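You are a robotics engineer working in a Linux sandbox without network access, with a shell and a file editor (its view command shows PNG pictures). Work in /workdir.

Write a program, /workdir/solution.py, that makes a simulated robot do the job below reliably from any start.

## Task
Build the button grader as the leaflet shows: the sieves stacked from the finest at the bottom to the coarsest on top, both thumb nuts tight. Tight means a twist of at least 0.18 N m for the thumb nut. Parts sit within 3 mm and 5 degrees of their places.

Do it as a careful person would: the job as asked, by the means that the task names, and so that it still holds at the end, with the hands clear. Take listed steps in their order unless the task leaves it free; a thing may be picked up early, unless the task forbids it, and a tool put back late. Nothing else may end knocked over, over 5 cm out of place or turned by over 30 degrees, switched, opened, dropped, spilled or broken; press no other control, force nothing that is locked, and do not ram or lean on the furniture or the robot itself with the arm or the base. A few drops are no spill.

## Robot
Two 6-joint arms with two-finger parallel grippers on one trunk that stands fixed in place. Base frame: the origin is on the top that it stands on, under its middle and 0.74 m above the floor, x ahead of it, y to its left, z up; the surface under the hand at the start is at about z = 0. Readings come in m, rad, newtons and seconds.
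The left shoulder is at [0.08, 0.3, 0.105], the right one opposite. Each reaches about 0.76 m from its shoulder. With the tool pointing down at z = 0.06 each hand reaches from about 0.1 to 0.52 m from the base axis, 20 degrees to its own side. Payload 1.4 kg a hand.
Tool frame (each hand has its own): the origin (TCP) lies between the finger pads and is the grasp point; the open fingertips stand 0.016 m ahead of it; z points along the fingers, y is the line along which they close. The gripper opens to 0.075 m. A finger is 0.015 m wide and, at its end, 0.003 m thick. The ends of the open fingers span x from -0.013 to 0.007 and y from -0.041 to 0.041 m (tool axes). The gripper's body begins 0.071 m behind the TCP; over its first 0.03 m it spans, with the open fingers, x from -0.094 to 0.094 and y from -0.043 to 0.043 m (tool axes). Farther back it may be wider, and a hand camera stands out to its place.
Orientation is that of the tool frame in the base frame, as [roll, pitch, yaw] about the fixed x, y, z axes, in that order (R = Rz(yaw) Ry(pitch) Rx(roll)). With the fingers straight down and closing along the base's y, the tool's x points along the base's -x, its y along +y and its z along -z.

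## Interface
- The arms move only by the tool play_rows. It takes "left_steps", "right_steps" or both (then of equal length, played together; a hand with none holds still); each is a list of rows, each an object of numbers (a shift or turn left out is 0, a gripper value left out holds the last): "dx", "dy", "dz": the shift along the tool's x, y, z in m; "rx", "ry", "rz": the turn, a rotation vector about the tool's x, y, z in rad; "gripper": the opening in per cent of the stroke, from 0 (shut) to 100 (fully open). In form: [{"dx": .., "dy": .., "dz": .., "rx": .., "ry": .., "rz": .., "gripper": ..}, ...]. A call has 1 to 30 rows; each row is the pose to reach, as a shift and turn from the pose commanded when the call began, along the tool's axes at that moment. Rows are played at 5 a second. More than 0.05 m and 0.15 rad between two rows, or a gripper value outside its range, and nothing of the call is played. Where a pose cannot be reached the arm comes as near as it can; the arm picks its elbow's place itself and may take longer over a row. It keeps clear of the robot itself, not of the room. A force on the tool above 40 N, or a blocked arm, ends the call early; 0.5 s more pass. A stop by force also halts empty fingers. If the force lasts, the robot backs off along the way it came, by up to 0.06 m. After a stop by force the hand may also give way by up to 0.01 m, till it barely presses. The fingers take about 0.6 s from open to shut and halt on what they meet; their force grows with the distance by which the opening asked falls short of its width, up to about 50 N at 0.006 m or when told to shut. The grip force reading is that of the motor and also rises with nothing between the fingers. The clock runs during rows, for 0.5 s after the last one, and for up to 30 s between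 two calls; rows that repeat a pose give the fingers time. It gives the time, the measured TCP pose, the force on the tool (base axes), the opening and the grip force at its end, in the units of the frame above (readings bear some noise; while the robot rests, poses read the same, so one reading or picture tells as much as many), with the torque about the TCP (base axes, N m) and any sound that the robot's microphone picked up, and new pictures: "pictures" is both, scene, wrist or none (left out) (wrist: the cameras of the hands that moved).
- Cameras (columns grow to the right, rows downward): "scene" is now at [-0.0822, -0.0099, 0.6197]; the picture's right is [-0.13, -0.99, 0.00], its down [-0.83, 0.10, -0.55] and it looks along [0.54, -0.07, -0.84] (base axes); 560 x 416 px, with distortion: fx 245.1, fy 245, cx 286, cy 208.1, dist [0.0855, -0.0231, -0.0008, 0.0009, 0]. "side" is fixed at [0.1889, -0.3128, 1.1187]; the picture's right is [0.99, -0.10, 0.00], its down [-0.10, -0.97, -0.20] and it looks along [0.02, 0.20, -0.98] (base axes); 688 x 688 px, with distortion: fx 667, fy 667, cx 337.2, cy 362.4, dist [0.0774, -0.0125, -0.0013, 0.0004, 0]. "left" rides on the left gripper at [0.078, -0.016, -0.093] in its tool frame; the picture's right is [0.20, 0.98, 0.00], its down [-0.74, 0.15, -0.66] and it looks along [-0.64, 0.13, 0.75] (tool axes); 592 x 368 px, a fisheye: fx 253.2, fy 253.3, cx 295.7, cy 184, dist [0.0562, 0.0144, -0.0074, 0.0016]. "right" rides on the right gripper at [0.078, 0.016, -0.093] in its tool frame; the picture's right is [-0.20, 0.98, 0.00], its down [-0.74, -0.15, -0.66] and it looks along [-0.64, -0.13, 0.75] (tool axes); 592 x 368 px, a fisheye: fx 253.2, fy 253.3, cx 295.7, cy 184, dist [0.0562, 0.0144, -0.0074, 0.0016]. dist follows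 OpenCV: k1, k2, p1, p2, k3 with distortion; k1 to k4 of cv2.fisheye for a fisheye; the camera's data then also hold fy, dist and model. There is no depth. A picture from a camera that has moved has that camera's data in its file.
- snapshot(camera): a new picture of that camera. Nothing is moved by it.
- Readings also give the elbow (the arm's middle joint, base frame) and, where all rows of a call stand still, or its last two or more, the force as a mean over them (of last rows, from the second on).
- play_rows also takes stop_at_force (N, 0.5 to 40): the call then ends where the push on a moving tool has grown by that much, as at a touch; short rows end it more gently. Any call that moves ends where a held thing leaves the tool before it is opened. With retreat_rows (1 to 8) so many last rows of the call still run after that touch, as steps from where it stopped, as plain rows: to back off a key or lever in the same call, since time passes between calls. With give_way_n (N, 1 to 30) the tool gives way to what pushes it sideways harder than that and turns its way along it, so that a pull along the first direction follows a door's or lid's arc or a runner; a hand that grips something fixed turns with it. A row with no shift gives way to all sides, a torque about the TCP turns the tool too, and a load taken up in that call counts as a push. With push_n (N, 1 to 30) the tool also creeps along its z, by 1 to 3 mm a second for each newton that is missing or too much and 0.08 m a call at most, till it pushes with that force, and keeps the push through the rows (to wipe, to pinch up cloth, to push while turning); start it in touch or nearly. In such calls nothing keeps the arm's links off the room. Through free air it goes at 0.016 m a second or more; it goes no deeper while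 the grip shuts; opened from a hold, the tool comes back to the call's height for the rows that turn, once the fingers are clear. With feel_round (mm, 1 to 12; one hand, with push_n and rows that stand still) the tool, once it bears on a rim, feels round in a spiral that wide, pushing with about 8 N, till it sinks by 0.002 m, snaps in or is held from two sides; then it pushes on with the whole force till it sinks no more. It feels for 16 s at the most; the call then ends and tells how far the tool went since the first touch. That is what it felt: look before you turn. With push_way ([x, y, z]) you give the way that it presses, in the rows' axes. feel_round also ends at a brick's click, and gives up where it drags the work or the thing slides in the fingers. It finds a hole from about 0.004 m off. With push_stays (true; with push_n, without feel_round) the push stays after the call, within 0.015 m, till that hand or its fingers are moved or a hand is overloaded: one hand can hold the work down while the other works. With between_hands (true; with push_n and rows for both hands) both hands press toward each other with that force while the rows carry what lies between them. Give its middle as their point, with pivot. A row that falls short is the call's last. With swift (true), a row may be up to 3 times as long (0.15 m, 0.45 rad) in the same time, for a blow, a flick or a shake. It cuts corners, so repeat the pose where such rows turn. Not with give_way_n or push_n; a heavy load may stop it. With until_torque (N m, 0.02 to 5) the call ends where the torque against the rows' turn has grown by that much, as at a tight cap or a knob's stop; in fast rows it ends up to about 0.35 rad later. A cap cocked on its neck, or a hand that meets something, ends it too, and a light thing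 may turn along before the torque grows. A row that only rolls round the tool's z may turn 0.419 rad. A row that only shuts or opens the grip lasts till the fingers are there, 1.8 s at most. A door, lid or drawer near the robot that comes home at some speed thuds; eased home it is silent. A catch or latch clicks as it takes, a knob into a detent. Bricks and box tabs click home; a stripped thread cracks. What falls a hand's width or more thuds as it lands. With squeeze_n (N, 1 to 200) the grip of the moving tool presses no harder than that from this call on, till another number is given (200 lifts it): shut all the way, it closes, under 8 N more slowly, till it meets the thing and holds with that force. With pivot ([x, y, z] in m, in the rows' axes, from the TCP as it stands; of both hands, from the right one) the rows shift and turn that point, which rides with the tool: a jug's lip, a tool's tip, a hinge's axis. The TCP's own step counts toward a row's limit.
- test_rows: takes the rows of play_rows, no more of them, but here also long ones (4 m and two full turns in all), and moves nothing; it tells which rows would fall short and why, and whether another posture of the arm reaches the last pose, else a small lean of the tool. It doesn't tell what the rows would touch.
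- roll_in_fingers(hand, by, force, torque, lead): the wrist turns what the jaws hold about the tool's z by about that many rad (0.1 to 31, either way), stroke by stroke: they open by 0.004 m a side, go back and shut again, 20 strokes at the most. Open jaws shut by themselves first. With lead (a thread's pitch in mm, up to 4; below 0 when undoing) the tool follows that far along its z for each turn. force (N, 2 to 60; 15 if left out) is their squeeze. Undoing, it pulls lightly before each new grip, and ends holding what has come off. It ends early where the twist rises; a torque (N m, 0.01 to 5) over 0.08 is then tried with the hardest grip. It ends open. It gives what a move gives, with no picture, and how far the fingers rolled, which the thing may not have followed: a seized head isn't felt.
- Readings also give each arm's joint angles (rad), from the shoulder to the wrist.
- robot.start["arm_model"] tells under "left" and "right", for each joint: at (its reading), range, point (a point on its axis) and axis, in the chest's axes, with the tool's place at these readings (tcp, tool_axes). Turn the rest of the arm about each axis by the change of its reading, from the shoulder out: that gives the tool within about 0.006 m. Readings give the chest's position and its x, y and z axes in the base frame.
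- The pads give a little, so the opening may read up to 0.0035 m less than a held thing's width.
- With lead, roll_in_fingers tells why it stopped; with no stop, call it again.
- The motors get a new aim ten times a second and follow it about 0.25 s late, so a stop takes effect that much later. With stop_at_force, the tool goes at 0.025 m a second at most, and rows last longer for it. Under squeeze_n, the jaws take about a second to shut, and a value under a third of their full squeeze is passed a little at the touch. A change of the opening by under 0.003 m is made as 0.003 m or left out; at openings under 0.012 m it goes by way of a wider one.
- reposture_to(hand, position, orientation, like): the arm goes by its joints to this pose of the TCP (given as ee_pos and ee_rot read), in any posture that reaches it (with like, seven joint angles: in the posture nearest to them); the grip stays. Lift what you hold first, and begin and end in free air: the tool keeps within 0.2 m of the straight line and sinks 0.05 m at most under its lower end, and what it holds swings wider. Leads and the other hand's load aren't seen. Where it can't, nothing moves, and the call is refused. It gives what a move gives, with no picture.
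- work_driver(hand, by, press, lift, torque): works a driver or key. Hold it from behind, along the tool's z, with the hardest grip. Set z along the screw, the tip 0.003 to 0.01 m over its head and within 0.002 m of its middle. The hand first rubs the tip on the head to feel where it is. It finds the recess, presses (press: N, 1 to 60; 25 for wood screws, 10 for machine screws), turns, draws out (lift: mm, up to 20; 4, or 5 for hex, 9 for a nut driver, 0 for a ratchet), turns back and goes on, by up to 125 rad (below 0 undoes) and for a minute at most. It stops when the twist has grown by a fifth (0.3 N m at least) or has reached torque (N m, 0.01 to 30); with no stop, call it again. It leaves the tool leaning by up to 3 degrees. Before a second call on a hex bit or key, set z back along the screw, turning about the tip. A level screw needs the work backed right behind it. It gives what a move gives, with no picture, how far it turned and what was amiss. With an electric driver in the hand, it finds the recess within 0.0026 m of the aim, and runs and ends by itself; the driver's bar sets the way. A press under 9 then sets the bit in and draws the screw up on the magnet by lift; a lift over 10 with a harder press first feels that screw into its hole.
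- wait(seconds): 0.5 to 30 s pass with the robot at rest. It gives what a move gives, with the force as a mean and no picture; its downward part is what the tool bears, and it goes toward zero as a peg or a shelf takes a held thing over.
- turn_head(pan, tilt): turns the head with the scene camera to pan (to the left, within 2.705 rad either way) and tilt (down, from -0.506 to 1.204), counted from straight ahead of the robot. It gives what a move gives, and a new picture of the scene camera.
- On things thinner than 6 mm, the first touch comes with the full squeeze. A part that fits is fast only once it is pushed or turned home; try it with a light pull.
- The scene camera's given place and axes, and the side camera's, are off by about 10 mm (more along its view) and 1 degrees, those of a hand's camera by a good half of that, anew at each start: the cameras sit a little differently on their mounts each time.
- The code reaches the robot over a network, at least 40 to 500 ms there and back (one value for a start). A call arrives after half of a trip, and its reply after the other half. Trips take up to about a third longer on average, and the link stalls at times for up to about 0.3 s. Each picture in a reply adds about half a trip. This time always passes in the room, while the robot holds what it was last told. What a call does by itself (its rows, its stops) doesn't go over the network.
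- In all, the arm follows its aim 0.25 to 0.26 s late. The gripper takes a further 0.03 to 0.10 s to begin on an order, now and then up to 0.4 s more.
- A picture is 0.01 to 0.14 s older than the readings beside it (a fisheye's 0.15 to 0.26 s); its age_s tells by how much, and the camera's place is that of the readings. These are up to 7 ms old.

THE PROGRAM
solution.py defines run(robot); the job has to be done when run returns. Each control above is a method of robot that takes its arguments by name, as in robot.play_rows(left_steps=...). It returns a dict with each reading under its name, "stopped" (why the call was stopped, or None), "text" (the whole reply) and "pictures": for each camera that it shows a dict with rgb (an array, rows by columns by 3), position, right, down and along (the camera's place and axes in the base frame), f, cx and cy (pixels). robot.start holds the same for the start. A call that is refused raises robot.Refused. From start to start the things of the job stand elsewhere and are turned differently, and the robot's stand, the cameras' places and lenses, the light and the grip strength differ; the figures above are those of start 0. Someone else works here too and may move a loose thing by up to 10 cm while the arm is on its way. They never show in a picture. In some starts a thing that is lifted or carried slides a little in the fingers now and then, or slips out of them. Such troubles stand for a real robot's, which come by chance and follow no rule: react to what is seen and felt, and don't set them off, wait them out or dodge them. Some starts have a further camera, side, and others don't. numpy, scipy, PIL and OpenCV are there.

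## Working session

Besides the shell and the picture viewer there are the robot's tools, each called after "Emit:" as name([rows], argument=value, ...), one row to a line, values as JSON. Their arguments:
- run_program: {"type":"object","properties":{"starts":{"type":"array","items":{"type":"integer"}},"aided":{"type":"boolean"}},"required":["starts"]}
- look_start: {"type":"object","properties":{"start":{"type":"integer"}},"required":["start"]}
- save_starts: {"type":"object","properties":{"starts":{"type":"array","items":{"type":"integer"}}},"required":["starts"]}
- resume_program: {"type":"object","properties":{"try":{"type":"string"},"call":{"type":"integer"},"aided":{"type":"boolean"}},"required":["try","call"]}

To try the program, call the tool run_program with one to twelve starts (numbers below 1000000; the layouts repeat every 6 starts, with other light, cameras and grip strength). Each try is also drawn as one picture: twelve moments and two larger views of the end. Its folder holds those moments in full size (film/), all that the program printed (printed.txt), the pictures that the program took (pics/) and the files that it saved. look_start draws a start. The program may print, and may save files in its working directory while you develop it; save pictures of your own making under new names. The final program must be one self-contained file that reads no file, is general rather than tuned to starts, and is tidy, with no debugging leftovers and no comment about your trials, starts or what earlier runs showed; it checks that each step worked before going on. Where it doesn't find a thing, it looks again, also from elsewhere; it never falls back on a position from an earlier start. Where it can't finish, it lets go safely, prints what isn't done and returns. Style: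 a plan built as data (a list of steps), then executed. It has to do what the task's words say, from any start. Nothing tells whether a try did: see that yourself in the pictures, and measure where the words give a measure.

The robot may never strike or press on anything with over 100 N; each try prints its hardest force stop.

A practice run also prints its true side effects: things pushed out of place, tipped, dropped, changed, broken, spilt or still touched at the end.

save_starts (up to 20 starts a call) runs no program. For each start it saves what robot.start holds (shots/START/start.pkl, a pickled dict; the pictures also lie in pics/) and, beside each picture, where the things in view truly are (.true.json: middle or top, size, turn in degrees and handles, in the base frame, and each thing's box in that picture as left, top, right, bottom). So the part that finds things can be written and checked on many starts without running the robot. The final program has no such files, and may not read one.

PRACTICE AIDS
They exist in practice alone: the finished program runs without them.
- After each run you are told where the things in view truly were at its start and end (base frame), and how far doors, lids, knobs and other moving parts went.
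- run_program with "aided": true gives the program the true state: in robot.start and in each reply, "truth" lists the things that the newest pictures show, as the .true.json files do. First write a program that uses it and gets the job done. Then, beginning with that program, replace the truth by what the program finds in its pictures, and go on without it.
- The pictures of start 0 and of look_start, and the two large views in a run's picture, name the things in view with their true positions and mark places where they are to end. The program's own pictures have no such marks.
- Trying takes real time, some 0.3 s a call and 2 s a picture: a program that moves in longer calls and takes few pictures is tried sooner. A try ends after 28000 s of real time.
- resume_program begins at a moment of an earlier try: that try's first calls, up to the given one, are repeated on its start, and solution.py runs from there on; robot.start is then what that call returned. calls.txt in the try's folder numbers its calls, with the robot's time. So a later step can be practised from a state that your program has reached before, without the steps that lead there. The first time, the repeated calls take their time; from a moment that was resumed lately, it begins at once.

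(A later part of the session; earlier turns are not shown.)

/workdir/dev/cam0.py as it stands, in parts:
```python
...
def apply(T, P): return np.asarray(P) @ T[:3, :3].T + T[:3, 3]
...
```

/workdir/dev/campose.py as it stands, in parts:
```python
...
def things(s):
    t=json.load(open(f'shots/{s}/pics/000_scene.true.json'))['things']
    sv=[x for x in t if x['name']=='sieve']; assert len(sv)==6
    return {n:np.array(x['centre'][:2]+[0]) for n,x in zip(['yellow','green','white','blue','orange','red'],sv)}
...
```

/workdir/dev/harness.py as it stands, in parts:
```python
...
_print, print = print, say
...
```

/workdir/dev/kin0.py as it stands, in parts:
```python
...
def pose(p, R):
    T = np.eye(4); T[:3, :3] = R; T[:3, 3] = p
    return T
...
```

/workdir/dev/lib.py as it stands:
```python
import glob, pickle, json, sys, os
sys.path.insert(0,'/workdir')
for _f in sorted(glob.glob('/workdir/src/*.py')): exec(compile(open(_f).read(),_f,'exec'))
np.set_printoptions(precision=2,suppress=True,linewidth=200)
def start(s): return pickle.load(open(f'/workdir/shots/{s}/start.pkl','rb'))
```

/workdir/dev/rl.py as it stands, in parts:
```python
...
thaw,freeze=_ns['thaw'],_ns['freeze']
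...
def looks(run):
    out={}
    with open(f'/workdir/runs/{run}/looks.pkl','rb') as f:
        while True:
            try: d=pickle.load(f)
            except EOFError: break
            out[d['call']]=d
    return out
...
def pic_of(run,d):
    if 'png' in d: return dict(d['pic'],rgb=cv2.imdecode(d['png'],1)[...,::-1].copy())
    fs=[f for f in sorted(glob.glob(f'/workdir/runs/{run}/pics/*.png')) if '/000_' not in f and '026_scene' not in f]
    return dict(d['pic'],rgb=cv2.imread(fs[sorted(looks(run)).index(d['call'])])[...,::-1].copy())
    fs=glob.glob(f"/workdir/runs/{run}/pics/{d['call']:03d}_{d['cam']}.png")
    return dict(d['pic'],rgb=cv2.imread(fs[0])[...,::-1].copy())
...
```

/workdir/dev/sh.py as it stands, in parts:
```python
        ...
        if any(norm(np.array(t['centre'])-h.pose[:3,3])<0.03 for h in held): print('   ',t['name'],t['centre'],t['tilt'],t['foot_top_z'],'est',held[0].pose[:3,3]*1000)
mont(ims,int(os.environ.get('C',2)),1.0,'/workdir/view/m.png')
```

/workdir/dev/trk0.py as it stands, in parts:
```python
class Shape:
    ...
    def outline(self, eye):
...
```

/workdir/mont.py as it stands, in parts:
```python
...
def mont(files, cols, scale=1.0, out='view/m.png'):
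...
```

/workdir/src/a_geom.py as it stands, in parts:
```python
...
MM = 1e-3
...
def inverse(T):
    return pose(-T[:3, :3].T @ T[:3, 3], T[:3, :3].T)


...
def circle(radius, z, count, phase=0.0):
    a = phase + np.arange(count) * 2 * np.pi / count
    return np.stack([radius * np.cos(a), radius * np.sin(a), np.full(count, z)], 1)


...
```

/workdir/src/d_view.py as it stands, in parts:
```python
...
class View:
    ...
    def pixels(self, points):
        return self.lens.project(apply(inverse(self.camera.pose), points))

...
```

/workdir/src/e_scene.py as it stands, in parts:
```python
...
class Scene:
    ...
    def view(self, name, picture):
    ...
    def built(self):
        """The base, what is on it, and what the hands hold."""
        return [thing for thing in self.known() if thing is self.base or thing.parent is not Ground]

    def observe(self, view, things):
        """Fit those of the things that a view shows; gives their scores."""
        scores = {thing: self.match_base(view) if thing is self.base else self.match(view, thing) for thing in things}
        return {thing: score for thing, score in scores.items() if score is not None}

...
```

```bash
cd /workdir && cat src/e_scene.py
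```

```text
# ---------------------------------------------------------------- where everything is

STATES = 6 * 21
FOUND = 0.45
STARTS = np.random.default_rng(0).normal(size=(100, 9))
OFFSET_SPREAD = np.array([1.0, 2.0, 3.0, 3.0, 2.5, 2.5]) * DEG
PLAY_SPREAD = np.array([0.22, 0.25, 0.35, 0.4, 0.35, 0.4]) * DEG
LOOSENESS = np.array([0.11, 0.03, 0.03, 0.09, 0.16, 0.12]) * DEG
TABLE_FROM, TABLE_TO, CELL, REACH = np.array([0.0, -0.72]), np.array([0.7, 0.72]), 2 * MM, 0.62


class Filter:
    """A Kalman filter whose state is handed out in blocks of six."""

    def __init__(self):
        self.x, self.P, self.used = np.zeros(STATES), np.zeros((STATES, STATES)), 0

    def allot(self, deviations):
        at = slice(self.used, self.used + 6)
        self.used += 6
        self.loosen(at, deviations)
        return at

    def saved(self):
        return self.x.copy(), self.P.copy()

    def restore(self, saved):
        self.x[:], self.P[:] = saved

    def loosen(self, at, deviations):
        self.P[at, at] += np.diag(np.square(deviations))

    def fade(self, at, kept, deviations):
        self.x[at] *= kept
        self.P[at] *= np.reshape(kept, (-1, 1))
        self.P[:, at] *= kept
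        self.loosen(at, deviations * np.sqrt(1 - np.square(kept)))

    def whiten(self, slopes):
        """How slopes @ state, and the whole state, follow from six independent unknowns of deviation 1."""
        shared = self.P @ slopes.T
        variances, axes = np.linalg.eigh(slopes @ shared)
        deviations = np.sqrt(np.maximum(variances, 1e-12))
        return axes * deviations, shared @ axes / deviations


class Ground:
    pose = np.eye(4)
    slopes = np.zeros((6, STATES))


class Hand:
    """The true place of an arm's tool: its readings, a constant offset of each joint, and a play that comes and goes."""

    def __init__(self, estimate, arm):
        self.arm = arm
        self.offset, self.play = estimate.allot(OFFSET_SPREAD), estimate.allot(PLAY_SPREAD)
        arm.offset, arm.play = estimate.x[self.offset], estimate.x[self.play]

    @property
    def pose(self):
        return self.arm.tool

    @property
    def slopes(self):
        T, J = (a[0] for a in self.arm.chain.jacobian(self.arm.joints))
        slopes = np.zeros((6, STATES))
        slopes[:, self.offset] = slopes[:, self.play] = adjoint(pose(T[:3, 3])) @ J
        return slopes


class Frame:
    """A pose that is estimated relative to a parent."""

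    def __init__(self, estimate):
        self.estimate, self.at = estimate, estimate.allot(np.zeros(6))
        self.parent, self.nominal = None, np.eye(4)

    @property
    def local(self):
        return self.nominal @ twist(self.estimate.x[self.at])

    @property
    def pose(self):
        return self.parent.pose @ self.local

    @property
    def slopes(self):
        slopes = self.parent.slopes.copy()
        slopes[:, self.at] += adjoint(self.pose)
        return slopes

    @property
    def doubt(self):
        return np.sqrt(np.diag(self.estimate.P[self.at, self.at])[:3].max())

    def put(self, parent, local, deviations):
        self.parent, self.nominal = parent, local
        self.estimate.fade(self.at, np.zeros(6), deviations)

    def loosen(self, deviations):
        self.estimate.loosen(self.at, deviations)

    def hang_on(self, parent, yaw=0.0):
        """Stay in place, with axes turned by yaw, but ride with another parent from now on."""
        T, change = self.pose @ flat(0, 0, 0, yaw), np.eye(STATES)
        change[self.at] = adjoint(inverse(T)) @ (self.slopes - parent.slopes)
        self.estimate.P = change @ self.estimate.P @ change.T
        self.estimate.x[self.at] = 0
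        self.parent, self.nominal = parent, inverse(parent.pose) @ T

    def expect(self, local, deviations):
        """Take it as known that the pose is near this one."""
        shared = self.estimate.P[:, self.at]
        gain = shared @ np.linalg.inv(shared[self.at] + np.diag(np.square(deviations)))
        self.estimate.x += gain @ twist_of(inverse(self.local) @ local)
        self.estimate.P -= gain @ shared.T


class Camera(Frame):
    def __init__(self, estimate):
        super().__init__(estimate)
        self.cast = np.zeros(2, np.float32)


class Thing(Frame):
    def __init__(self, estimate, name, shape):
        super().__init__(estimate)
        self.name, self.shape, self.known = name, shape, False

    @property
    def propped(self):
        """Whether it lies on something else than the table."""
        return abs(self.pose[2, 3]) > 1.5 * MM


class Fingers:
    """The edges of a hand's own fingers, by which its camera is calibrated."""

    EDGES = np.array([[[[6.6, -2.8, 15.3], [7.0, -7.5, -11.6]], [[7.0, -7.5, -11.6], [7.1, -25.5, -54.0]],
                       [[7.1, -25.5, -54.0], [6.1, -25.8, -61.1]], [[-4.2, 0.7, 16.1], [-52.8, -2.5, -38.4]]],
                      [[[7.0, 3.5, 12.3], [7.4, 7.4, -11.9]], [[7.4, 7.4, -11.9], [7.0, 23.3, -49.1]],
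                       [[7.0, 23.3, -49.1], [5.8, 24.2, -68.5]], [[-4.1, -0.5, 15.2], [-52.5, 2.4, -38.6]]]]) * MM
    HULLS = [np.array([[7, 0, 16], [7, 3, 16], [-4, 0, 16], [-4, 3, 16], [7, 7.5, -12], [7, 0, -12], [-30, 0, -12], [-30, 7.5, -12]]) * MM,
             np.array([[7, 7.5, -12], [7, 0, -12], [-30, 0, -12], [7, 26, -54], [7, 26, -71], [7, 0, -71], [-53, 0, -38],
                       [-95, 0, -56], [-60, 0, -71], [-50, 26, -60]]) * MM]
    PLATE = np.array([[7, -62, -65], [7, 62, -65], [7, -62, -95], [7, 62, -95], [-60, -62, -65], [-60, 62, -65]]) * MM
    ORIGIN = np.array([-1.4, 0, 0]) * MM

    def __init__(self, hand):
        self.hand, self.shape = hand, self

    @property
    def pose(self):
        return self.hand.pose

    @property
    def slopes(self):
        return self.hand.slopes

    def outline(self, eye):
        arm, rows = self.hand.arm, []
        for way, edges in zip((-1, 1), self.EDGES):
            for (a, b), count, out in zip(edges, (8, 14, 4, 14), (way, way, way, -way)):
                rows += [[p + (0, way * arm.opening / 2, 0), (b - a) / count, (0, out, 0)] for p in between(0.85 * a + 0.15 * b, 0.15 * a + 0.85 * b, count)]
        rows = np.array(rows) * (1, arm.side, 1)
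        return rows[:, 0] + self.ORIGIN, rows[:, 1], rows[:, 2], np.tile(np.r_[COLOURS["finger"], FINGER], (len(rows), 1))

    def hulls(self):
        return [self.PLATE] + [(hull + self.ORIGIN + (0, self.hand.arm.opening / 2, 0)) * (1, way, 1) for hull in self.HULLS for way in (-1, 1)]


class Stack:
    """The base and the parts on it as one rigid thing, for a first loose fit."""

    solids, radius, height = (), BASE.radius, BASE.height

    def __init__(self, base, parts):
        self.base, self.parts, self.shape = base, parts, self

    @property
    def pose(self):
        return self.base.pose

    @property
    def slopes(self):
        return self.base.slopes

    def outline(self, eye):
        found = [np.hstack(self.base.shape.outline(eye))]
        for part in self.parts:
            T = part.local
            points, steps, outs, marks = part.shape.outline(apply(inverse(T), eye))
            found.append(np.c_[apply(T, points), steps @ T[:3, :3].T, outs @ T[:3, :3].T, marks])
        return np.split(np.vstack(found), [3, 6, 9], axis=1)


class Trace:
    """The part of a thing's outline that a view should show."""

    def __init__(self, view, thing, others):
        T, C = thing.pose, view.camera.pose
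        points, steps, outs, marks = thing.shape.outline(apply(inverse(T), C[:3, 3]))
        points = apply(T, points)
        pixels, slopes = view.lens.slopes(apply(inverse(C), points))
        slopes = slopes @ C[:3, :3].T
        along, out = (np.einsum("nkj,nj->nk", slopes, v @ T[:3, :3].T) for v in (steps, outs))
        normals = unit(along[:, ::-1] * (1, -1))
        normals *= np.sign((normals * out).sum(1, keepdims=True))
        push = np.einsum("nk,nkj->nj", normals, slopes)
        sharp = (marks[:, 7] != CREASE) | (norm(push) * MM > 0.8)
        keep = sharp & view.shows(pixels) & ~hidden(C[:3, 3], points, others)
        self.pixels, self.normals, self.marks = pixels[keep], normals[keep], marks[keep]
        self.rows = np.hstack([push, np.cross(points, push)])[keep]
        self.weights = (np.minimum(1.0, norm(along) / 4) * np.where(points[:, 2] < 1.5 * MM, 0.15, 1.0))[keep]
        self.share = keep.sum() / sharp.sum()
        self.slopes = thing.slopes - view.camera.slopes


def consensus(rows, guess, spots, worth, weights, reach):
    """From several starts, the unknowns that put rows @ unknowns on the best of the spots round a guess.

    Gives them, their covariance, and the share of the rows that have found an edge."""
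    share, spots, eye = weights / weights.sum(), spots + guess[:, None], np.eye(rows.shape[1])
    weights = weights / 0.35 ** 2
    scatter = np.linalg.cholesky(np.linalg.inv(eye + rows.T @ (share[:, None] * rows) * (4.0 / reach) ** 2))
    unknowns = np.linalg.solve(eye + rows.T @ (weights[:, None] * rows), rows.T @ (weights * guess))
    unknowns = unknowns + np.vstack([0 * eye[0], STARTS[:int(8 * max(0, reach - 3))] @ scatter.T])
    for width in np.geomspace(max(0.8, reach / 4), 0.8, 6):
        misses = spots - (unknowns @ rows.T)[..., None]
        fits = worth / (1 + (misses / width) ** 2)
        nearest = fits.argmax(2)[..., None]
        fit, miss = (np.take_along_axis(a, nearest, 2)[..., 0] for a in (fits, misses))
        pulls = weights * np.sqrt(fit) / (1 + (miss / width) ** 2) * (0.8 / width) ** 2
        certainty = eye + np.einsum("kn,ni->kin", pulls, rows) @ rows
        step = np.linalg.solve(certainty, ((pulls * miss) @ rows - unknowns)[..., None])[..., 0]
        unknowns = unknowns + step
    best = np.argmax(60 * fit @ share - 0.5 * (unknowns ** 2).sum(1))
    return unknowns[best], np.linalg.inv(certainty[best]), ((fit[best] > 0) & (np.abs(miss[best]) < 1.2)) @ share


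def hidden(eye, points, things):
    blocked = np.zeros(len(points), bool)
    for thing in things:
        T = inverse(thing.pose)
        blocked |= thing.shape.blocks(apply(T, eye), apply(T, points))
    return blocked


class Scene:
    """Keeps the cameras' calibration and the parts' poses, and fits them to the outlines in pictures."""

    def __init__(self, arms):
        self.estimate = Filter()
        self.hands = {name: Hand(self.estimate, arm) for name, arm in arms.items()}
        self.cameras = {name: Camera(self.estimate) for name in HANDS + ("scene",)}
        for name, hand in self.hands.items():
            self.cameras[name].put(hand, hand.arm.mount, spread(6, 10, 0.7, 0.7))
        shapes = {"base": BASE, **SIEVES, "bar": BAR, "lid": LID, "pan": PAN,
                  "left nut": NUT, "right nut": NUT, "left washer": WASHER, "right washer": WASHER}
        self.things = {name: Thing(self.estimate, name, shape) for name, shape in shapes.items()}
        self.base = self.things["base"]

    def moved(self, arm, travel):
        play = self.hands[arm.name].play
        self.estimate.fade(play, np.exp(-travel / (20 * DEG)), PLAY_SPREAD)
        self.estimate.loosen(play, np.minimum(0.5 * travel, LOOSENESS))

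    def sort_pairs(self):
        """Name the two washers and the two nuts by the sides on which they lie."""
        for kind in ("washer", "nut"):
            names = [f"{side} {kind}" for side in HANDS]
            pair = sorted((self.things[name] for name in names), key=lambda t: (self.base.pose - t.pose)[1, 3] if t.known else 0.0)
            for name, thing in zip(names, pair):
                self.things[name], thing.name = thing, name

    def known(self):
        return [thing for thing in self.things.values() if thing.known]

    def placed(self):
        return [thing for thing in self.things.values() if thing.parent is not None]

    def view(self, name, picture):
        camera = self.cameras[name]
        if name == "scene":
            given = pose(picture["position"], nearest_rotation(np.column_stack([picture[k] for k in ("right", "down", "along")])))
            if camera.parent is None or not np.allclose(given, camera.nominal, atol=MM):
                camera.put(Ground, given, spread(8, 14, 0.9, 0.9))
        view = View(picture, camera)
        for other, hand in self.hands.items():
            centres, radii = balls(hand.arm, hand.arm.joints, hand.arm.opening)
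            hulls = [apply(inverse(camera.pose) @ hand.pose, hull) for hull in Fingers(hand).hulls()]
            coarse = np.ones(len(radii), bool)
            if other == name or hand.arm.held and name in HANDS and unit(np.vstack(hulls))[:, 2].min() > 0.2:
                coarse[ARM_BALLS.stop:None if other == name else -len(GRIPPER_BALLS)] = False
                for hull in hulls:
                    view.cover_hull(hull, 3 if other == name else 2)
            view.cover_balls(centres[0, coarse], radii[coarse] + 4 * MM)
        view.expose()
        return view

    def in_front(self, view, thing):
        """The other things that may hide some of this one."""
        eye = view.camera.pose[:3, 3]

        def cone(t):
            middle = apply(t.pose, UP * t.shape.height / 2) - eye
            size = np.hypot(t.shape.radius, t.shape.height / 2)
            return unit(middle), np.arcsin(size / norm(middle)) if size < norm(middle) else np.pi

        way, width = cone(thing)
        return [t for t in self.known() if t is not thing and np.arccos(np.clip(cone(t)[0] @ way, -1, 1)) < width + cone(t)[1]]

    def best_shift(self, view, trace, radius):
        step = max(1.5, radius / 9)
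        shifts = step * np.mgrid[-9:10, -9:10].reshape(2, -1).T
        shifts = shifts[norm(shifts) <= radius]
        some = slice(None, None, 1 + len(trace.pixels) // 70)
        pixels = trace.pixels[some] + shifts[:, None]
        score = (view.contrast(pixels, trace.normals[some], trace.marks[some], max(1.5, 0.7 * step)) * view.shows(pixels)) @ trace.weights[some]
        return shifts[np.argmax(score * (1 - 0.2 * (norm(shifts) / radius) ** 2))], step

    def align(self, view, thing, others, reaches, shift=np.zeros(2)):
        """Fit the state to a thing's edges; gives the share of them that is there, and the change of the covariance.

        The fit allows for blur, and takes no distance from the size of a small part in the camera's own hand."""
        x, arm = self.estimate.x, view.camera.parent.arm if view.camera.parent is not Ground else None
        prior, sight = x.copy(), np.zeros(3)
        if arm and thing is arm.held and thing.shape.radius < 0.02:
            sight = apply(thing.pose, UP * thing.shape.height / 2) - view.camera.pose[:3, 3]
        for reach in reaches:
            trace = Trace(view, thing, others)
            if len(trace.pixels) < 8:
                return 0.0, 0.0
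            root, effect = self.estimate.whiten(trace.slopes)
            spots, worth = view.edges(trace.pixels + shift, trace.normals, trace.marks, reach)
            guess, shift = trace.rows @ trace.slopes @ (x - prior) + trace.normals @ shift, np.zeros(2)
            blurs = 0.3 * np.stack([trace.marks[:, 7] != CREASE, trace.marks[:, 7] == CREASE, trace.rows[:, :3] @ sight / 2], 1)
            weights = trace.weights * min(1.0, (1.0 if isinstance(thing, Stack) else 16.0) / trace.weights.sum())
            unknowns, doubt, support = consensus(np.c_[trace.rows @ root, blurs], guess, spots, worth, weights, reach)
            x[:] = prior + effect @ unknowns[:6]
        return support, effect @ (np.eye(6) - doubt[:6, :6]) @ effect.T

    def resemblance(self, view, thing, others):
        """How well the faces of a thing have their colours, at the worst."""
        T, eye, worst = thing.pose, view.camera.pose[:3, 3], 1.0
        for solid in thing.shape.solids:
            points = apply(T, solid.face)
            pixels = view.pixels(points)
            seen = view.shows(pixels) & ~hidden(eye, points, others + [thing])
            if seen.mean() > 0.4 and solid.top < 0.1 and unit(eye - points[0]) @ T[:3, 2] > thing.shape.sheen:
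                worst = min(worst, view.likeness(sample(view.rgb, pixels[seen]), solid.tint).mean())
        return worst

    def has_its_floor(self, view, thing):
        """The pan and the white sieve differ in little but the mesh."""
        if thing.shape not in (PAN, SIEVES["white"]):
            return True
        points = apply(thing.pose, np.vstack([circle(r * MM, 6 * MM, r) for r in (15, 25, 35)]))
        pixels = view.pixels(points)
        seen = view.shows(pixels) & ~hidden(view.camera.pose[:3, 3], points, self.in_front(view, thing) + [thing])
        steps = np.diff(np.log(sample(view.rgb, pixels).sum(-1) + 10))[seen[1:] & seen[:-1]]
        return len(steps) > 15 and (steps.std() < 0.09) == (thing.shape is PAN)

    def match(self, view, thing, widest=60.0):
        """Look for a thing where it should be; gives a score from 0 to 1, or None if the view cannot show it."""
        others = self.in_front(view, thing)
        trace = Trace(view, thing, others)
        if trace.weights.sum() < 3.5 or len(trace.pixels) < 10:
            return None
        scatter = trace.rows @ trace.slopes
        radius = min(widest, 2 + 3.5 * np.sqrt(((scatter @ self.estimate.P) * scatter).sum(1).mean()))
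        shift, step = self.best_shift(view, trace, radius)
        prior = self.estimate.x.copy()
        support, change = self.align(view, thing, others, [min(radius, 4 + np.ptp(trace.pixels, axis=0).max() / 16, 16.0), 3.0, 2.0], shift)
        score = support * min(1.0, 2.5 * self.resemblance(view, thing, others))
        if score > FOUND:
            self.estimate.P -= change
        else:
            self.estimate.x[:] = prior
        return score if score > FOUND or trace.share > 0.5 else None

    def match_base(self, view):
        """Like match, led by the parts on the base; a poor fit is tried again with more play in the camera's hand."""
        steady = [thing for thing in self.known() if thing.parent is self.base and thing.doubt < 1.5 * MM]
        hand, before, best = view.camera.parent, self.estimate.saved(), (-1.0, None, None)
        ample = hand is not Ground and Trace(view, self.base, self.in_front(view, self.base)).weights.sum() > 20
        for play in (0, 2, 3) if ample else (0,):
            self.estimate.restore(before)
            if play:
                self.estimate.loosen(hand.play, play * PLAY_SPREAD)
            if steady:
                self.match(view, Stack(self.base, steady))
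            score = self.match(view, self.base)
            best = max(best, (max(score or 0.0, FOUND) - 0.03 * play, score, self.estimate.saved()), key=lambda b: b[0])
            if best[0] > 0.7:
                break
        self.estimate.restore(best[2])
        return best[1]

    def built(self):
        """The base, what is on it, and what the hands hold."""
        return [thing for thing in self.known() if thing is self.base or thing.parent is not Ground]

    def observe(self, view, things):
        """Fit those of the things that a view shows; gives their scores."""
        scores = {thing: self.match_base(view) if thing is self.base else self.match(view, thing) for thing in things}
        return {thing: score for thing, score in scores.items() if score is not None}

    def inspect(self, view, search):
        """Fit all that a view shows, and seek the loose things that are gone from their places, or all that are lost."""
        scores, eye = self.observe(view, self.known()), view.camera.pose[:3, 3]
        gone = [thing for thing, score in scores.items()
                if score < 0.25 and thing not in self.built() and unit(eye - thing.pose[:3, 3])[2] > 0.5]
        for thing in gone:
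            self.lose(thing)
        for thing in self.things.values():
            if not thing.known and (search or thing in gone):
                scores[thing] = self.search(view, thing, search)
        return scores

    def drift(self):
        """Allow for what may have shifted since the last look."""
        for thing in self.known():
            if thing is self.base:
                thing.loosen(spread(0.15, 0.0, 0.0, 0.05))
            elif thing.parent is Ground:
                thing.loosen(spread(0.3, 0.0, 0.0, 0.2 * bool(thing.shape.period)))

    def lose(self, thing):
        """Mark a thing as to be sought; till it is found, the place where it would come to rest counts as taken."""
        place, thing.known = flat(*thing.pose[:2, 3], 0.0, yaw_of(thing.pose)), False
        heights = np.arange(0.0, thing.pose[2, 3] + 10 * MM, 2 * MM)
        column = apply(place, thing.shape.corners * (1, 1, 0)) + heights[:, None, None] * UP
        gaps = [t.shape.distance(apply(inverse(t.pose), column)).min(1) for t in self.known() if t.parent is not thing]
        rest = heights[np.min(gaps + [1 + heights], axis=0) < MM].max(initial=0.0)
        thing.put(Ground, raised(place, rest), np.zeros(6))

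    def calibrate(self, name, picture):
        """Fit a hand camera's mount to the fingers, seen against a plain background."""
        view, prior = View(picture, self.cameras[name]), self.estimate.x.copy()
        view.expose()
        support, change = self.align(view, Fingers(self.hands[name]), [], [36.0, 28.0, 20.0, 12.0, 8.0, 5.0, 3.0, 2.0])
        if support > 0.7:
            self.estimate.P -= change
        else:
            self.estimate.x[:] = prior
        return support

    def plan_view(self, view, height):
        """The picture as seen from above at a height, and the cells of it that nothing known takes up."""
        grid = np.stack(np.meshgrid(*(np.arange(a, b, CELL) for a, b in zip(TABLE_FROM, TABLE_TO)), [height], indexing="ij"), -1)[:, :, 0]
        pixels, eye = view.pixels(grid), view.camera.pose[:3, 3]
        free = view.clear.copy()
        for thing in self.known():
            for solid in thing.shape.solids:
                hull = np.clip(view.pixels(apply(thing.pose, solid.creases[::3, 0])), -4000, 4000)
                cv2.fillConvexPoly(free, cv2.convexHull(np.round(hull).astype(np.int32)), 0)
        usable = (norm(grid[..., :2] - eye[:2]) < 2.5 * (eye[2] - height)) & (norm(grid[..., :2]) > 0.08)
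        off = np.array([grid[..., :2] - hand.arm.chain.foot for hand in self.hands.values()])
        usable &= (np.abs(off) > (0.05, 0.115)).any(-1).all(0) & (norm(off).min(0) < REACH)
        return grid, sample(view.rgb, pixels), (sample(free, np.round(pixels)) > 0) & usable

    def balance(self, view):
        """Take a camera's colour cast from the table top."""
        _, rgb, free = self.plan_view(view, 0.0)
        off = hue_of(rgb[free]) - TABLE_HUE
        off = off[norm(off) < 0.045]
        if len(off) > 2000:
            view.camera.cast = np.median(off, axis=0).astype(np.float32)

    def candidates(self, view, shape, count=3):
        solid = shape.solids[0]
        grid, rgb, free = self.plan_view(view, solid.top)
        likeness = (view.likeness(rgb, solid.tint) * free).astype(np.float32)
        reach = int(shape.radius / CELL) + 10
        around = np.stack(np.meshgrid(*[np.arange(-reach, reach + 1) * CELL] * 2, [solid.top - HAIR], indexing="ij"), -1)[:, :, 0]
        yaws, scores = np.arange(0, shape.period + 1e-3, 7.5 * DEG), []
        for yaw in yaws:
            distance = solid.distance(apply(flat(0, 0, 0, -yaw), around))
            face, halo = distance < 0.5 * MM, (distance > 6 * MM) & (distance < 16 * MM)
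            scores.append(cv2.filter2D(likeness, -1, face / face.sum() - 0.8 * halo / halo.sum(), borderType=cv2.BORDER_CONSTANT))
        border = (distance > 4 * MM) & (norm(around[..., :2]) > shape.solids[0].face[:, 0].max() * (not shape.period))
        table, seen = (cv2.filter2D(layer.astype(np.float32), -1, border / border.sum(), borderType=cv2.BORDER_CONSTANT)
                       for layer in (view.likeness(rgb, COLOURS["table"]) * free, free))
        score, found = np.max(scores, axis=0) * (table > 0.35 * seen + 0.08), []
        while len(found) < count and score.max() > 0.12:
            at = np.unravel_index(score.argmax(), score.shape)
            found.append(flat(*grid[at][:2], 0.0, yaws[np.argmax([s[at] for s in scores])]))
            score[norm(grid - grid[at]) < 0.02] = 0
        return found

    def askew(self, thing):
        """Poses in which a lost thing may have come to lie on other things."""
        (x, y, z), yaw = thing.pose[:3, 3], yaw_of(thing.pose)
        leans = np.vstack([0 * UP, circle(14 * DEG, 0.0, 6), circle(28 * DEG, 0.0, 10)])[:1 if thing.shape.radius < 0.02 else None]
        poses = [pose((x, y, max(PLATE_TOP * MM, thing.shape.radius * norm(lean))), turn(lean)) for lean in leans]
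        poses += [pose((x, y, z), turn(lean)) for lean in leans if z > 25 * MM]
        return [T @ flat(0, 0, 0, yaw) for T in poses]

    def has_room(self, thing):
        """Whether a thing keeps out of the table and of the other things."""
        points = apply(thing.pose, thing.shape.corners)
        gaps = [t.shape.distance(apply(inverse(t.pose), points)) for t in self.known()]
        return points[:, 2].min() > -8 * MM and all((gap < 0).mean() < 0.25 for gap in gaps)

    def try_out(self, view, thing, guesses, vague, widest, share):
        """Put a thing at the best of the guesses that show at least a share of it and fit well; gives its score, or 0."""
        before = self.estimate.saved()
        best = (0.6, thing.parent, thing.nominal, before)
        for guess in guesses:
            thing.put(Ground, guess, vague)
            score = self.match(view, thing, widest) or 0.0
            trace = Trace(view, thing, self.in_front(view, thing))
            if score > FOUND and trace.share > share and self.has_its_floor(view, thing) and self.has_room(thing):
                chance = 1.4 / max(4.0, trace.weights.sum())
                best = max(best, (score - chance, Ground, guess, self.estimate.saved()), key=lambda b: b[0])
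            self.estimate.restore(before)
        score, thing.parent, thing.nominal, state = best
        self.estimate.restore(state)
        thing.known = state is not before
        return score * thing.known

    def search(self, view, thing, thorough):
        """Look for a thing all over the table, and from close by also askew where it was lost; gives its score, or 0."""
        turned = bool(thing.shape.period)
        score = self.try_out(view, thing, self.candidates(view, thing.shape), spread(25, 0.1, 0.1, 6 * turned), 8.0, 0.0)
        if thorough and not score and thing.parent and thing is not self.base:
            away = view.camera.pose[:3, 3] - thing.pose[:3, 3]
            if norm(away) < min(0.3, 4 * away[2]):
                return self.try_out(view, thing, self.askew(thing), spread(20, 10, 7, 15 * turned), 60.0, 0.4)
        return score
```

```bash
cd /workdir && cat > dev/bz.py <<'E'
from rl import *
run=sys.argv[1]; L=looks(run); ims=[]
for c in map(int,sys.argv[2:]):
    d=L[c]; w=thaw(d['state']); p=pic_of(run,d)
    im=cv2.resize((255*(p['rgb']/255.)**0.7).astype(np.uint8)[...,::-1],None,fx=1.6,fy=1.6,interpolation=cv2.INTER_CUBIC)
    cv2.putText(im,f"{c} {d['cam']}",(10,30),0,1,(0,255,255),2); ims.append(im)
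mont(ims,2,1.0,'/workdir/view/m.png')
E
python3 dev/bz.py 030_start30 461 462 465 466; cat src/d_view.py; sed -n 1,60p src/c_shapes.py
```

```text
# ---------------------------------------------------------------- pictures

TABLE_HUE = np.array([-0.056, 0.068])
EDGE_BIAS = np.array([0.1, -0.35, 0.0])


class Lens:
    def __init__(self, picture):
        self.focal = np.array([picture["f"], picture.get("fy", picture["f"])])
        self.centre = np.array([picture["cx"], picture["cy"]])
        self.k = np.array(picture.get("dist", np.zeros(5)), float)
        self.fisheye = picture.get("model") == "fisheye"

    def project(self, points):
        x, y, z, k = points[..., 0], points[..., 1], points[..., 2], self.k
        if self.fisheye:
            r = np.hypot(x, y) + 1e-12
            angle = np.minimum(np.arctan2(r, z), 1.7)
            s = angle * angle
            scale = angle * (1 + s * (k[0] + s * (k[1] + s * (k[2] + s * k[3])))) / r
            return np.stack([x * scale, y * scale], -1) * self.focal + self.centre
        x, y = x / np.maximum(z, MM), y / np.maximum(z, MM)
        s = np.minimum(x * x + y * y, 3.0)
        scale = 1 + s * (k[0] + s * (k[1] + s * k[4]))
        return np.stack([x * scale + 2 * k[2] * x * y + k[3] * (s + 2 * x * x),
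                         y * scale + 2 * k[3] * x * y + k[2] * (s + 2 * y * y)], -1) * self.focal + self.centre

    def slopes(self, points):
        """Pixels, and their change with the points."""
        pixels = self.project(points)
        return pixels, np.stack([(self.project(points + 1e-6 * e) - pixels) / 1e-6 for e in np.eye(3)], -1)


def sample(image, pixels):
    grid = pixels.reshape(len(pixels), -1, 2).astype(np.float32)
    found = cv2.remap(image, grid[..., 0], grid[..., 1], cv2.INTER_LINEAR, borderMode=cv2.BORDER_REPLICATE)
    return found.reshape(pixels.shape[:-1] + image.shape[2:])


def hue_of(rgb):
    return (rgb[..., ::2] - rgb[..., 1:2]) / (rgb.sum(-1, keepdims=True) + 30)


class View:
    """One picture, with the pixels marked that the robot itself does not cover."""

    def __init__(self, picture, camera):
        self.camera = camera
        self.lens = Lens(picture)
        self.rgb = cv2.GaussianBlur(picture["rgb"].astype(np.float32), (0, 0), 0.7)
        self.clear = np.zeros(self.rgb.shape[:2], np.uint8)
        self.clear[3:-3, 3:-3] = 1
        if self.lens.fisheye:
            self.clear &= cv2.circle(0 * self.clear, tuple(map(int, self.lens.centre)), int(1.14 * self.lens.focal[0]), 1, -1)
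        self.level = 1.0

    def expose(self):
        self.level = float(np.median(self.rgb.sum(-1)[self.clear > 0])) if self.clear.any() else 1.0

    def pixels(self, points):
        return self.lens.project(apply(inverse(self.camera.pose), points))

    def shows(self, pixels):
        return sample(self.clear, np.round(pixels)) > 0

    def cover_hull(self, points, margin):
        """Strike out the outline of points given in the camera's own frame."""
        blend = np.linspace(0, 1, 5)[:, None, None, None]
        pixels = self.lens.project((points[:, None] * blend + points[None] * (1 - blend)).reshape(-1, 3))
        hull = cv2.convexHull(np.round(pixels).astype(np.int32))
        cv2.fillConvexPoly(self.clear, hull, 0)
        cv2.polylines(self.clear, [hull], True, 0, 2 * margin)

    def cover_balls(self, centres, radii):
        local = apply(inverse(self.camera.pose), centres)
        for point, radius in zip(local, radii):
            if point[2] > 0.3 * norm(point):
                across = unit(np.cross(point, [0.1, 1.0, 0.0]))
                rim = circle(1.1 * radius, 0.0, 8)[:, :2] @ np.array([across, np.cross(unit(point), across)])
                hull = cv2.convexHull(np.clip(np.round(self.lens.project(point + rim)), -4000, 4000).astype(np.int32))
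                cv2.fillConvexPoly(self.clear, hull, 0)

    def likeness(self, rgb, tint):
        """From 0 to 1: how much pixels look like a colour."""
        off, span = hue_of(rgb) - self.camera.cast - tint[..., :2], tint[..., 2:4] - tint[..., :2]
        off = off - span * np.clip((off * span).sum(-1) / (span * span).sum(-1), 0, 1)[..., None]
        level = (rgb.sum(-1) + 1) / self.level
        beyond = np.log(level / np.clip(level, tint[..., 5], tint[..., 6]))
        return np.exp(-0.5 * ((off * off).sum(-1) / tint[..., 4] ** 2 + (beyond / 0.2) ** 2))

    def strength(self, inside, outside, marks):
        """The step from pixels inside an edge to those outside it, and from 0 to 1 how well their colours suit the edge."""
        crease = marks[..., 7] == CREASE
        step = np.where(crease, np.maximum((inside - outside).sum(-1), 0) / np.sqrt(3), norm(inside - outside))
        return step, self.likeness(inside, marks) * (1 - 0.5 * ~crease * self.likeness(outside, marks))

    def contrast(self, pixels, normals, marks, gap):
        """From 0 to 1: how much pixels look like an edge."""
        inside, outside = sample(self.rgb, pixels - gap * normals), sample(self.rgb, pixels + gap * normals)
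        step, suit = self.strength(inside, outside, marks)
        return suit * step / (step + 0.015 * (inside.sum(-1) + outside.sum(-1) + 60))

    def edges(self, pixels, normals, marks, reach):
        """The four likeliest edges on each normal: how far out they lie, and their worth from 0 to 1."""
        offsets = np.arange(-reach - 2.0, reach + 2.1, 0.5)
        line = pixels[:, None] + offsets[:, None] * normals[:, None]
        sideways = normals[:, None, ::-1] * (1, -1)
        rgb = sum(sample(self.rgb, line + k * sideways) for k in (-1, 0, 1)) / 3
        slope = self.strength(rgb[:, :-4], rgb[:, 4:], marks[:, None])[0] / self.level
        suit = self.strength(rgb[:, :-6], rgb[:, 6:], marks[:, None])[1]
        before, here, after = slope[:, :-2], slope[:, 1:-1], slope[:, 2:]
        worth = (here >= np.maximum(before, after)) * (here > 0.014) * np.sqrt(suit) * here / (here + 0.03)
        finer = np.clip(0.25 * (before - after) / np.minimum(before - 2 * here + after, -1e-6), -0.5, 0.5)
        spots = offsets[3:-3] + finer + EDGE_BIAS[marks[:, 7:].astype(int)]
        best = np.argsort(-worth, axis=1)[:, :4]
        return np.take_along_axis(spots, best, 1), np.take_along_axis(worth * (worth > 0.1), best, 1)


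# ---------------------------------------------------------------- the parts

# Hue at a blurred border, full hue, spread of the hue, least and greatest brightness relative to the picture's.
COLOURS = {name: np.array(values, np.float32) for name, values in {
    "yellow": (0.025, -0.12, 0.09, -0.32, 0.04, 0.2, 3.0),
    "green": (-0.13, -0.055, -0.30, -0.22, 0.04, 0.1, 2.0),
    "white": (-0.02, 0.022, 0.0, 0.0, 0.018, 0.65, 5.0),
    "blue": (-0.08, 0.16, -0.12, 0.40, 0.035, 0.1, 2.0),
    "orange": (0.11, -0.04, 0.30, -0.17, 0.04, 0.2, 3.0),
    "red": (0.13, 0.03, 0.50, 0.02, 0.04, 0.1, 2.0),
    "grey": (-0.035, 0.038, -0.015, 0.015, 0.013, 0.35, 2.0),
    "steel": (-0.03, 0.035, 0.0, 0.0, 0.022, 0.4, 5.0),
    "black": (-0.04, 0.05, 0.0, 0.0, 0.035, 0.01, 0.35),
    "glossy": (-0.04, 0.05, 0.0, 0.0, 0.035, 0.01, 0.65),
    "finger": (-0.02, 0.02, 0.0, 0.0, 0.06, 0.01, 0.6),
    "moss": (-0.08, 0.01, -0.11, -0.04, 0.022, 0.2, 0.8),
    "table": (-0.045, 0.055, -0.065, 0.08, 0.02, 0.35, 1.8),
    "wood": (0.04, -0.06, 0.12, -0.14, 0.028, 0.3, 2.0),
    "brass": (0.025, -0.11, 0.10, -0.30, 0.04, 0.15, 3.0)}.items()}
HAIR = 0.2 * MM
# Kinds of edge: where a colour ends, where a top face meets a darker wall, and the outline of a finger.
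BORDER, CREASE, FINGER = range(3)


class Tube:
    """An upright cylinder, hollow if it has an inner radius; sizes in mm."""

    def __init__(self, tint, radius, bottom, top, inner=0.0, x=0.0, crisp=False):
        self.tint, self.crisp = COLOURS[tint], crisp
        self.radius, self.inner, self.bottom, self.top = radius * MM, inner * MM, bottom * MM, top * MM
        self.centre = np.array([x * MM, 0, 0])
        rows = []
        for r, way in ((self.radius, 1), (self.inner, -1))[:2 if inner else 1]:
            out = circle(1.0, 0.0, int(np.clip(r / MM * 2, 16, 80)))
            for z, up in ((self.bottom, -1), (self.top, 1)):
                rows.append(np.stack([self.centre + r * out + z * UP, way * out, 0 * out + up * UP,
                                      np.cross(UP, out) * 2 * np.pi * r / len(out)], 1))
        self.creases = np.vstack(rows)
        rings = [(radius + inner) / 2] if inner else [0.3 * radius, 0.7 * radius]
        self.face = self.centre + np.vstack([circle(r * MM, self.top, 16) for r in rings])

    def flanks(self, eye):
        away = eye - self.centre
        count = int(2 + (self.top - self.bottom) / (4 * MM))
        step = (self.top - self.bottom) / count
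        angles = np.arctan2(away[1], away[0]) + np.array([-1, 1]) * np.arccos(min(1.0, self.radius / norm(away[:2])))
        out = np.repeat(np.stack([np.cos(angles), np.sin(angles), np.zeros(2)], 1), count, 0)
        heights = np.tile(self.bottom + step * (np.arange(count) + 0.5), 2)
        return np.stack([self.centre + self.radius * out + np.outer(heights, UP), out, out, 0 * out + step * UP], 1)

    def blocks(self, eye, points):
        ray = points - eye + 1e-9
        a, b = (self.bottom + HAIR - eye[2]) / ray[:, 2], (self.top - HAIR - eye[2]) / ray[:, 2]
        enter, leave = np.maximum(np.minimum(a, b), 0), np.minimum(np.maximum(a, b), 1)
        start, ray = (eye - self.centre)[:2], ray[:, :2]
        nearest = np.clip(-(ray @ start) / (ray * ray).sum(1), enter, np.maximum(enter, leave))
        least, first, last = (norm(start + t[:, None] * ray) for t in (nearest, enter, leave))
        return (enter < leave) & (least < self.radius - HAIR) & (np.maximum(first, last) > self.inner + HAIR * bool(self.inner))

    def distance(self, points):
```

View /workdir/view/m.png

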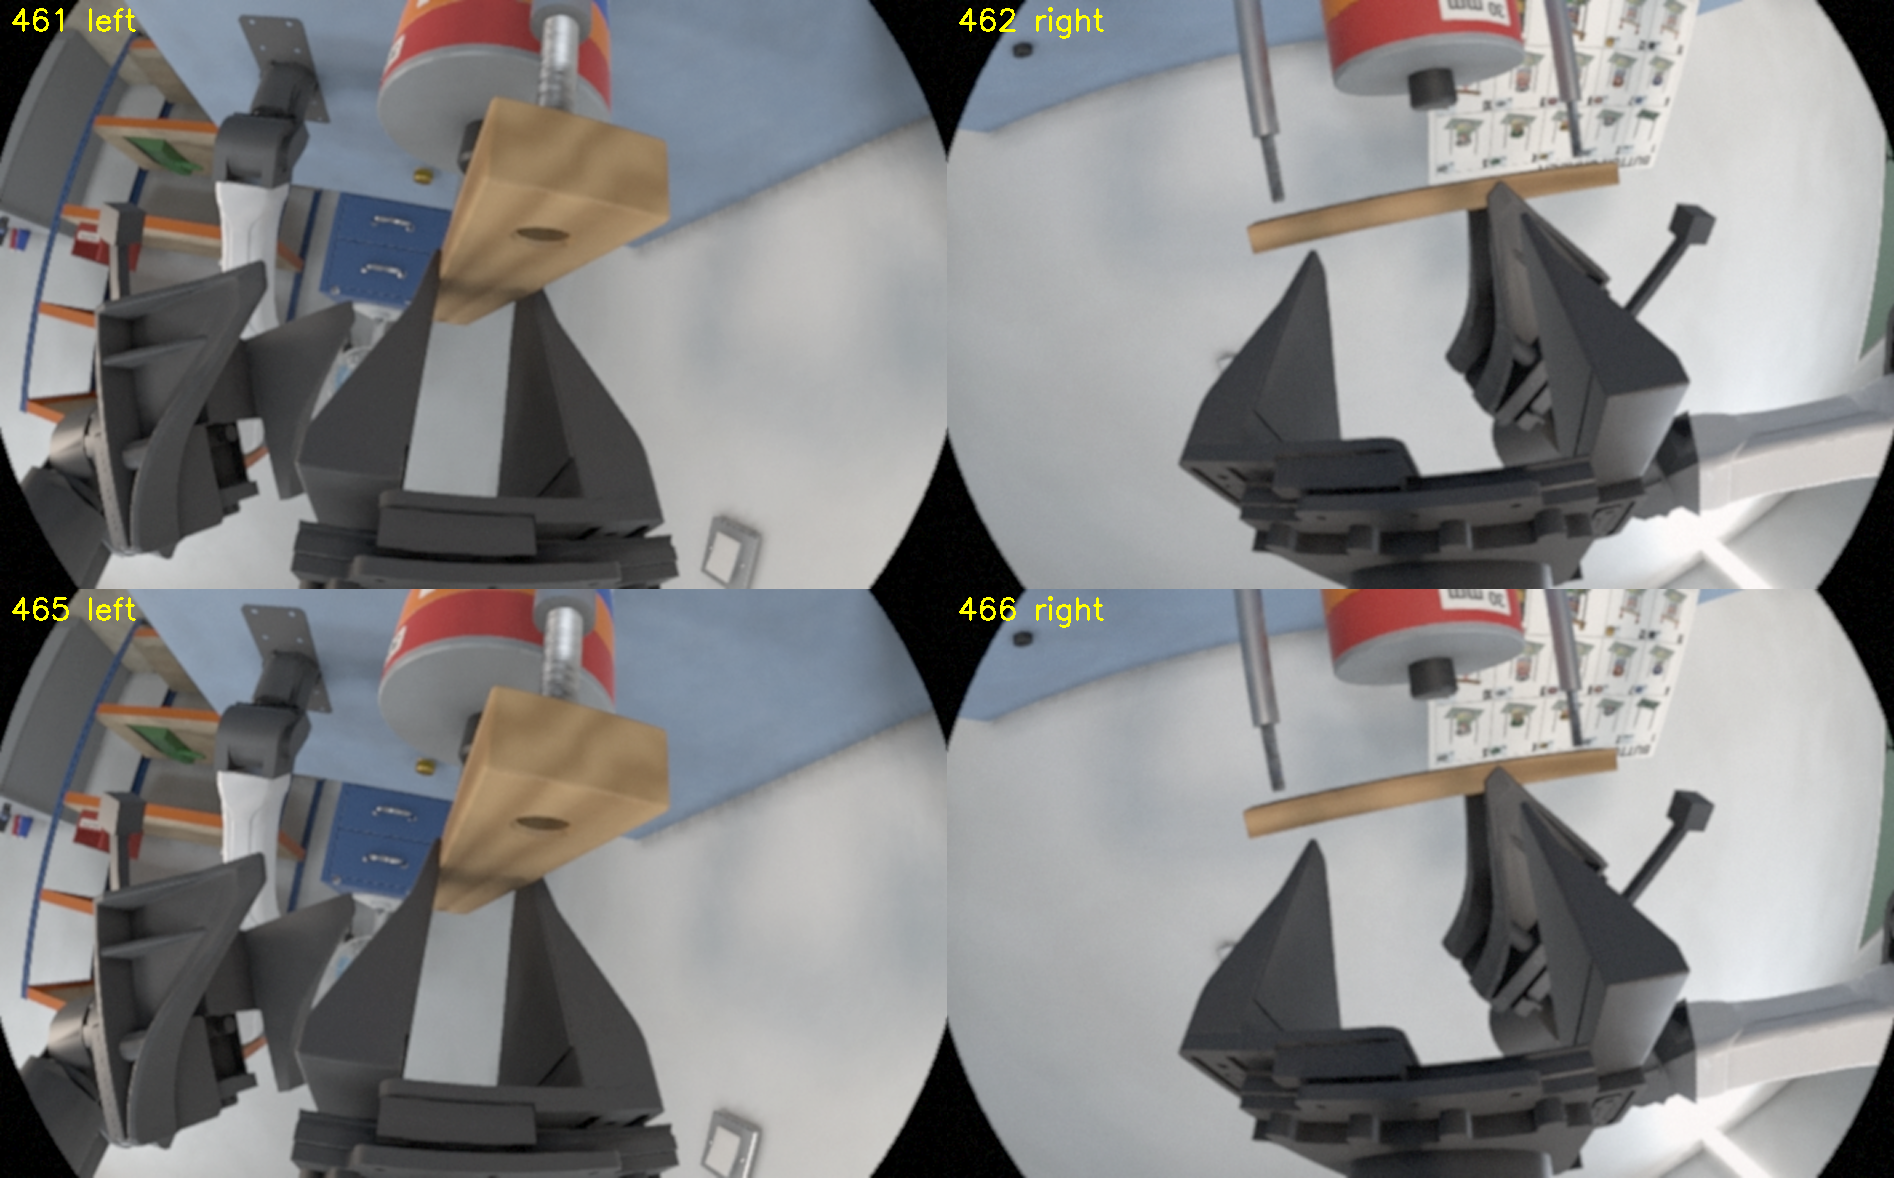

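```bash
cd /workdir && cat > dev/bz.py <<'E'
from rl import *
run=sys.argv[1]; L=looks(run); ims=[]
for c in map(int,sys.argv[2:]):
    d=L[c]; w=thaw(d['state']); p=pic_of(run,d); v=w.scene.view(d['cam'],p)
    w.scene.observe(v,w.scene.built())
    bar=w.things['bar']; base=w.base
    held=[a for a in w.arms.values() if a.held][0]
    rel=inverse(base.pose)@bar.pose
    print(c,d['cam'],'holes rel',[np.round((apply(rel,np.array([x,0,0])*MM)-np.array([x*np.sign(rel[0,0]),0,237])*MM)/MM,1) for x in (-86,86)])
    Z=4.0
    mid=v.pixels(apply(bar.pose,np.array([[0,0,-0.005],[0.086,0,-0.005],[-0.086,0,-0.005]]))).mean(0)
    x0,y0=int(max(0,mid[0]-125)),int(max(0,mid[1]-100))
    crop=p['rgb'][y0:y0+190,x0:x0+250]
    im=cv2.resize((255*(crop/255.)**0.7).astype(np.uint8)[...,::-1],None,fx=Z,fy=Z,interpolation=cv2.INTER_CUBIC)
    def dots(P,col):
        for u in v.pixels(P): cv2.circle(im,(int(round((u[0]-x0+.5)*Z-.5)),int(round((u[1]-y0+.5)*Z-.5))),1,col,-1)
    for t,col in ((bar,(0,0,255)),(base,(0,255,0))):
        dots(apply(t.pose,t.shape.outline(apply(inverse(t.pose),v.camera.pose[:3,3]))[0]),col)
    for x in (-86,86):
        dots(apply(bar.pose,circle(5*MM,13.9*MM,24)+(x*MM,0,0)),(255,0,255))
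    cv2.putText(im,f"{c} {d['cam']}",(10,30),0,1,(0,255,255),2); ims.append(im)
mont(ims,2,1.0,'/workdir/view/m.png')
E
python3 dev/bz.py 030_start30 465 466 487 488
```

```text
465 left holes rel [array([-0.1,  1.6,  0.3]), array([-0.0,  2.3,  3.3])]
466 right holes rel [array([-0.0,  1.6,  0.3]), array([0.0, 2.2, 3.0])]
487 left holes rel [array([-0.3,  0.5,  0.6]), array([-0.3,  0.3, -0.6])]
488 right holes rel [array([-0.3,  0.5,  0.5]), array([-0.3,  0.3, -0.7])]
```

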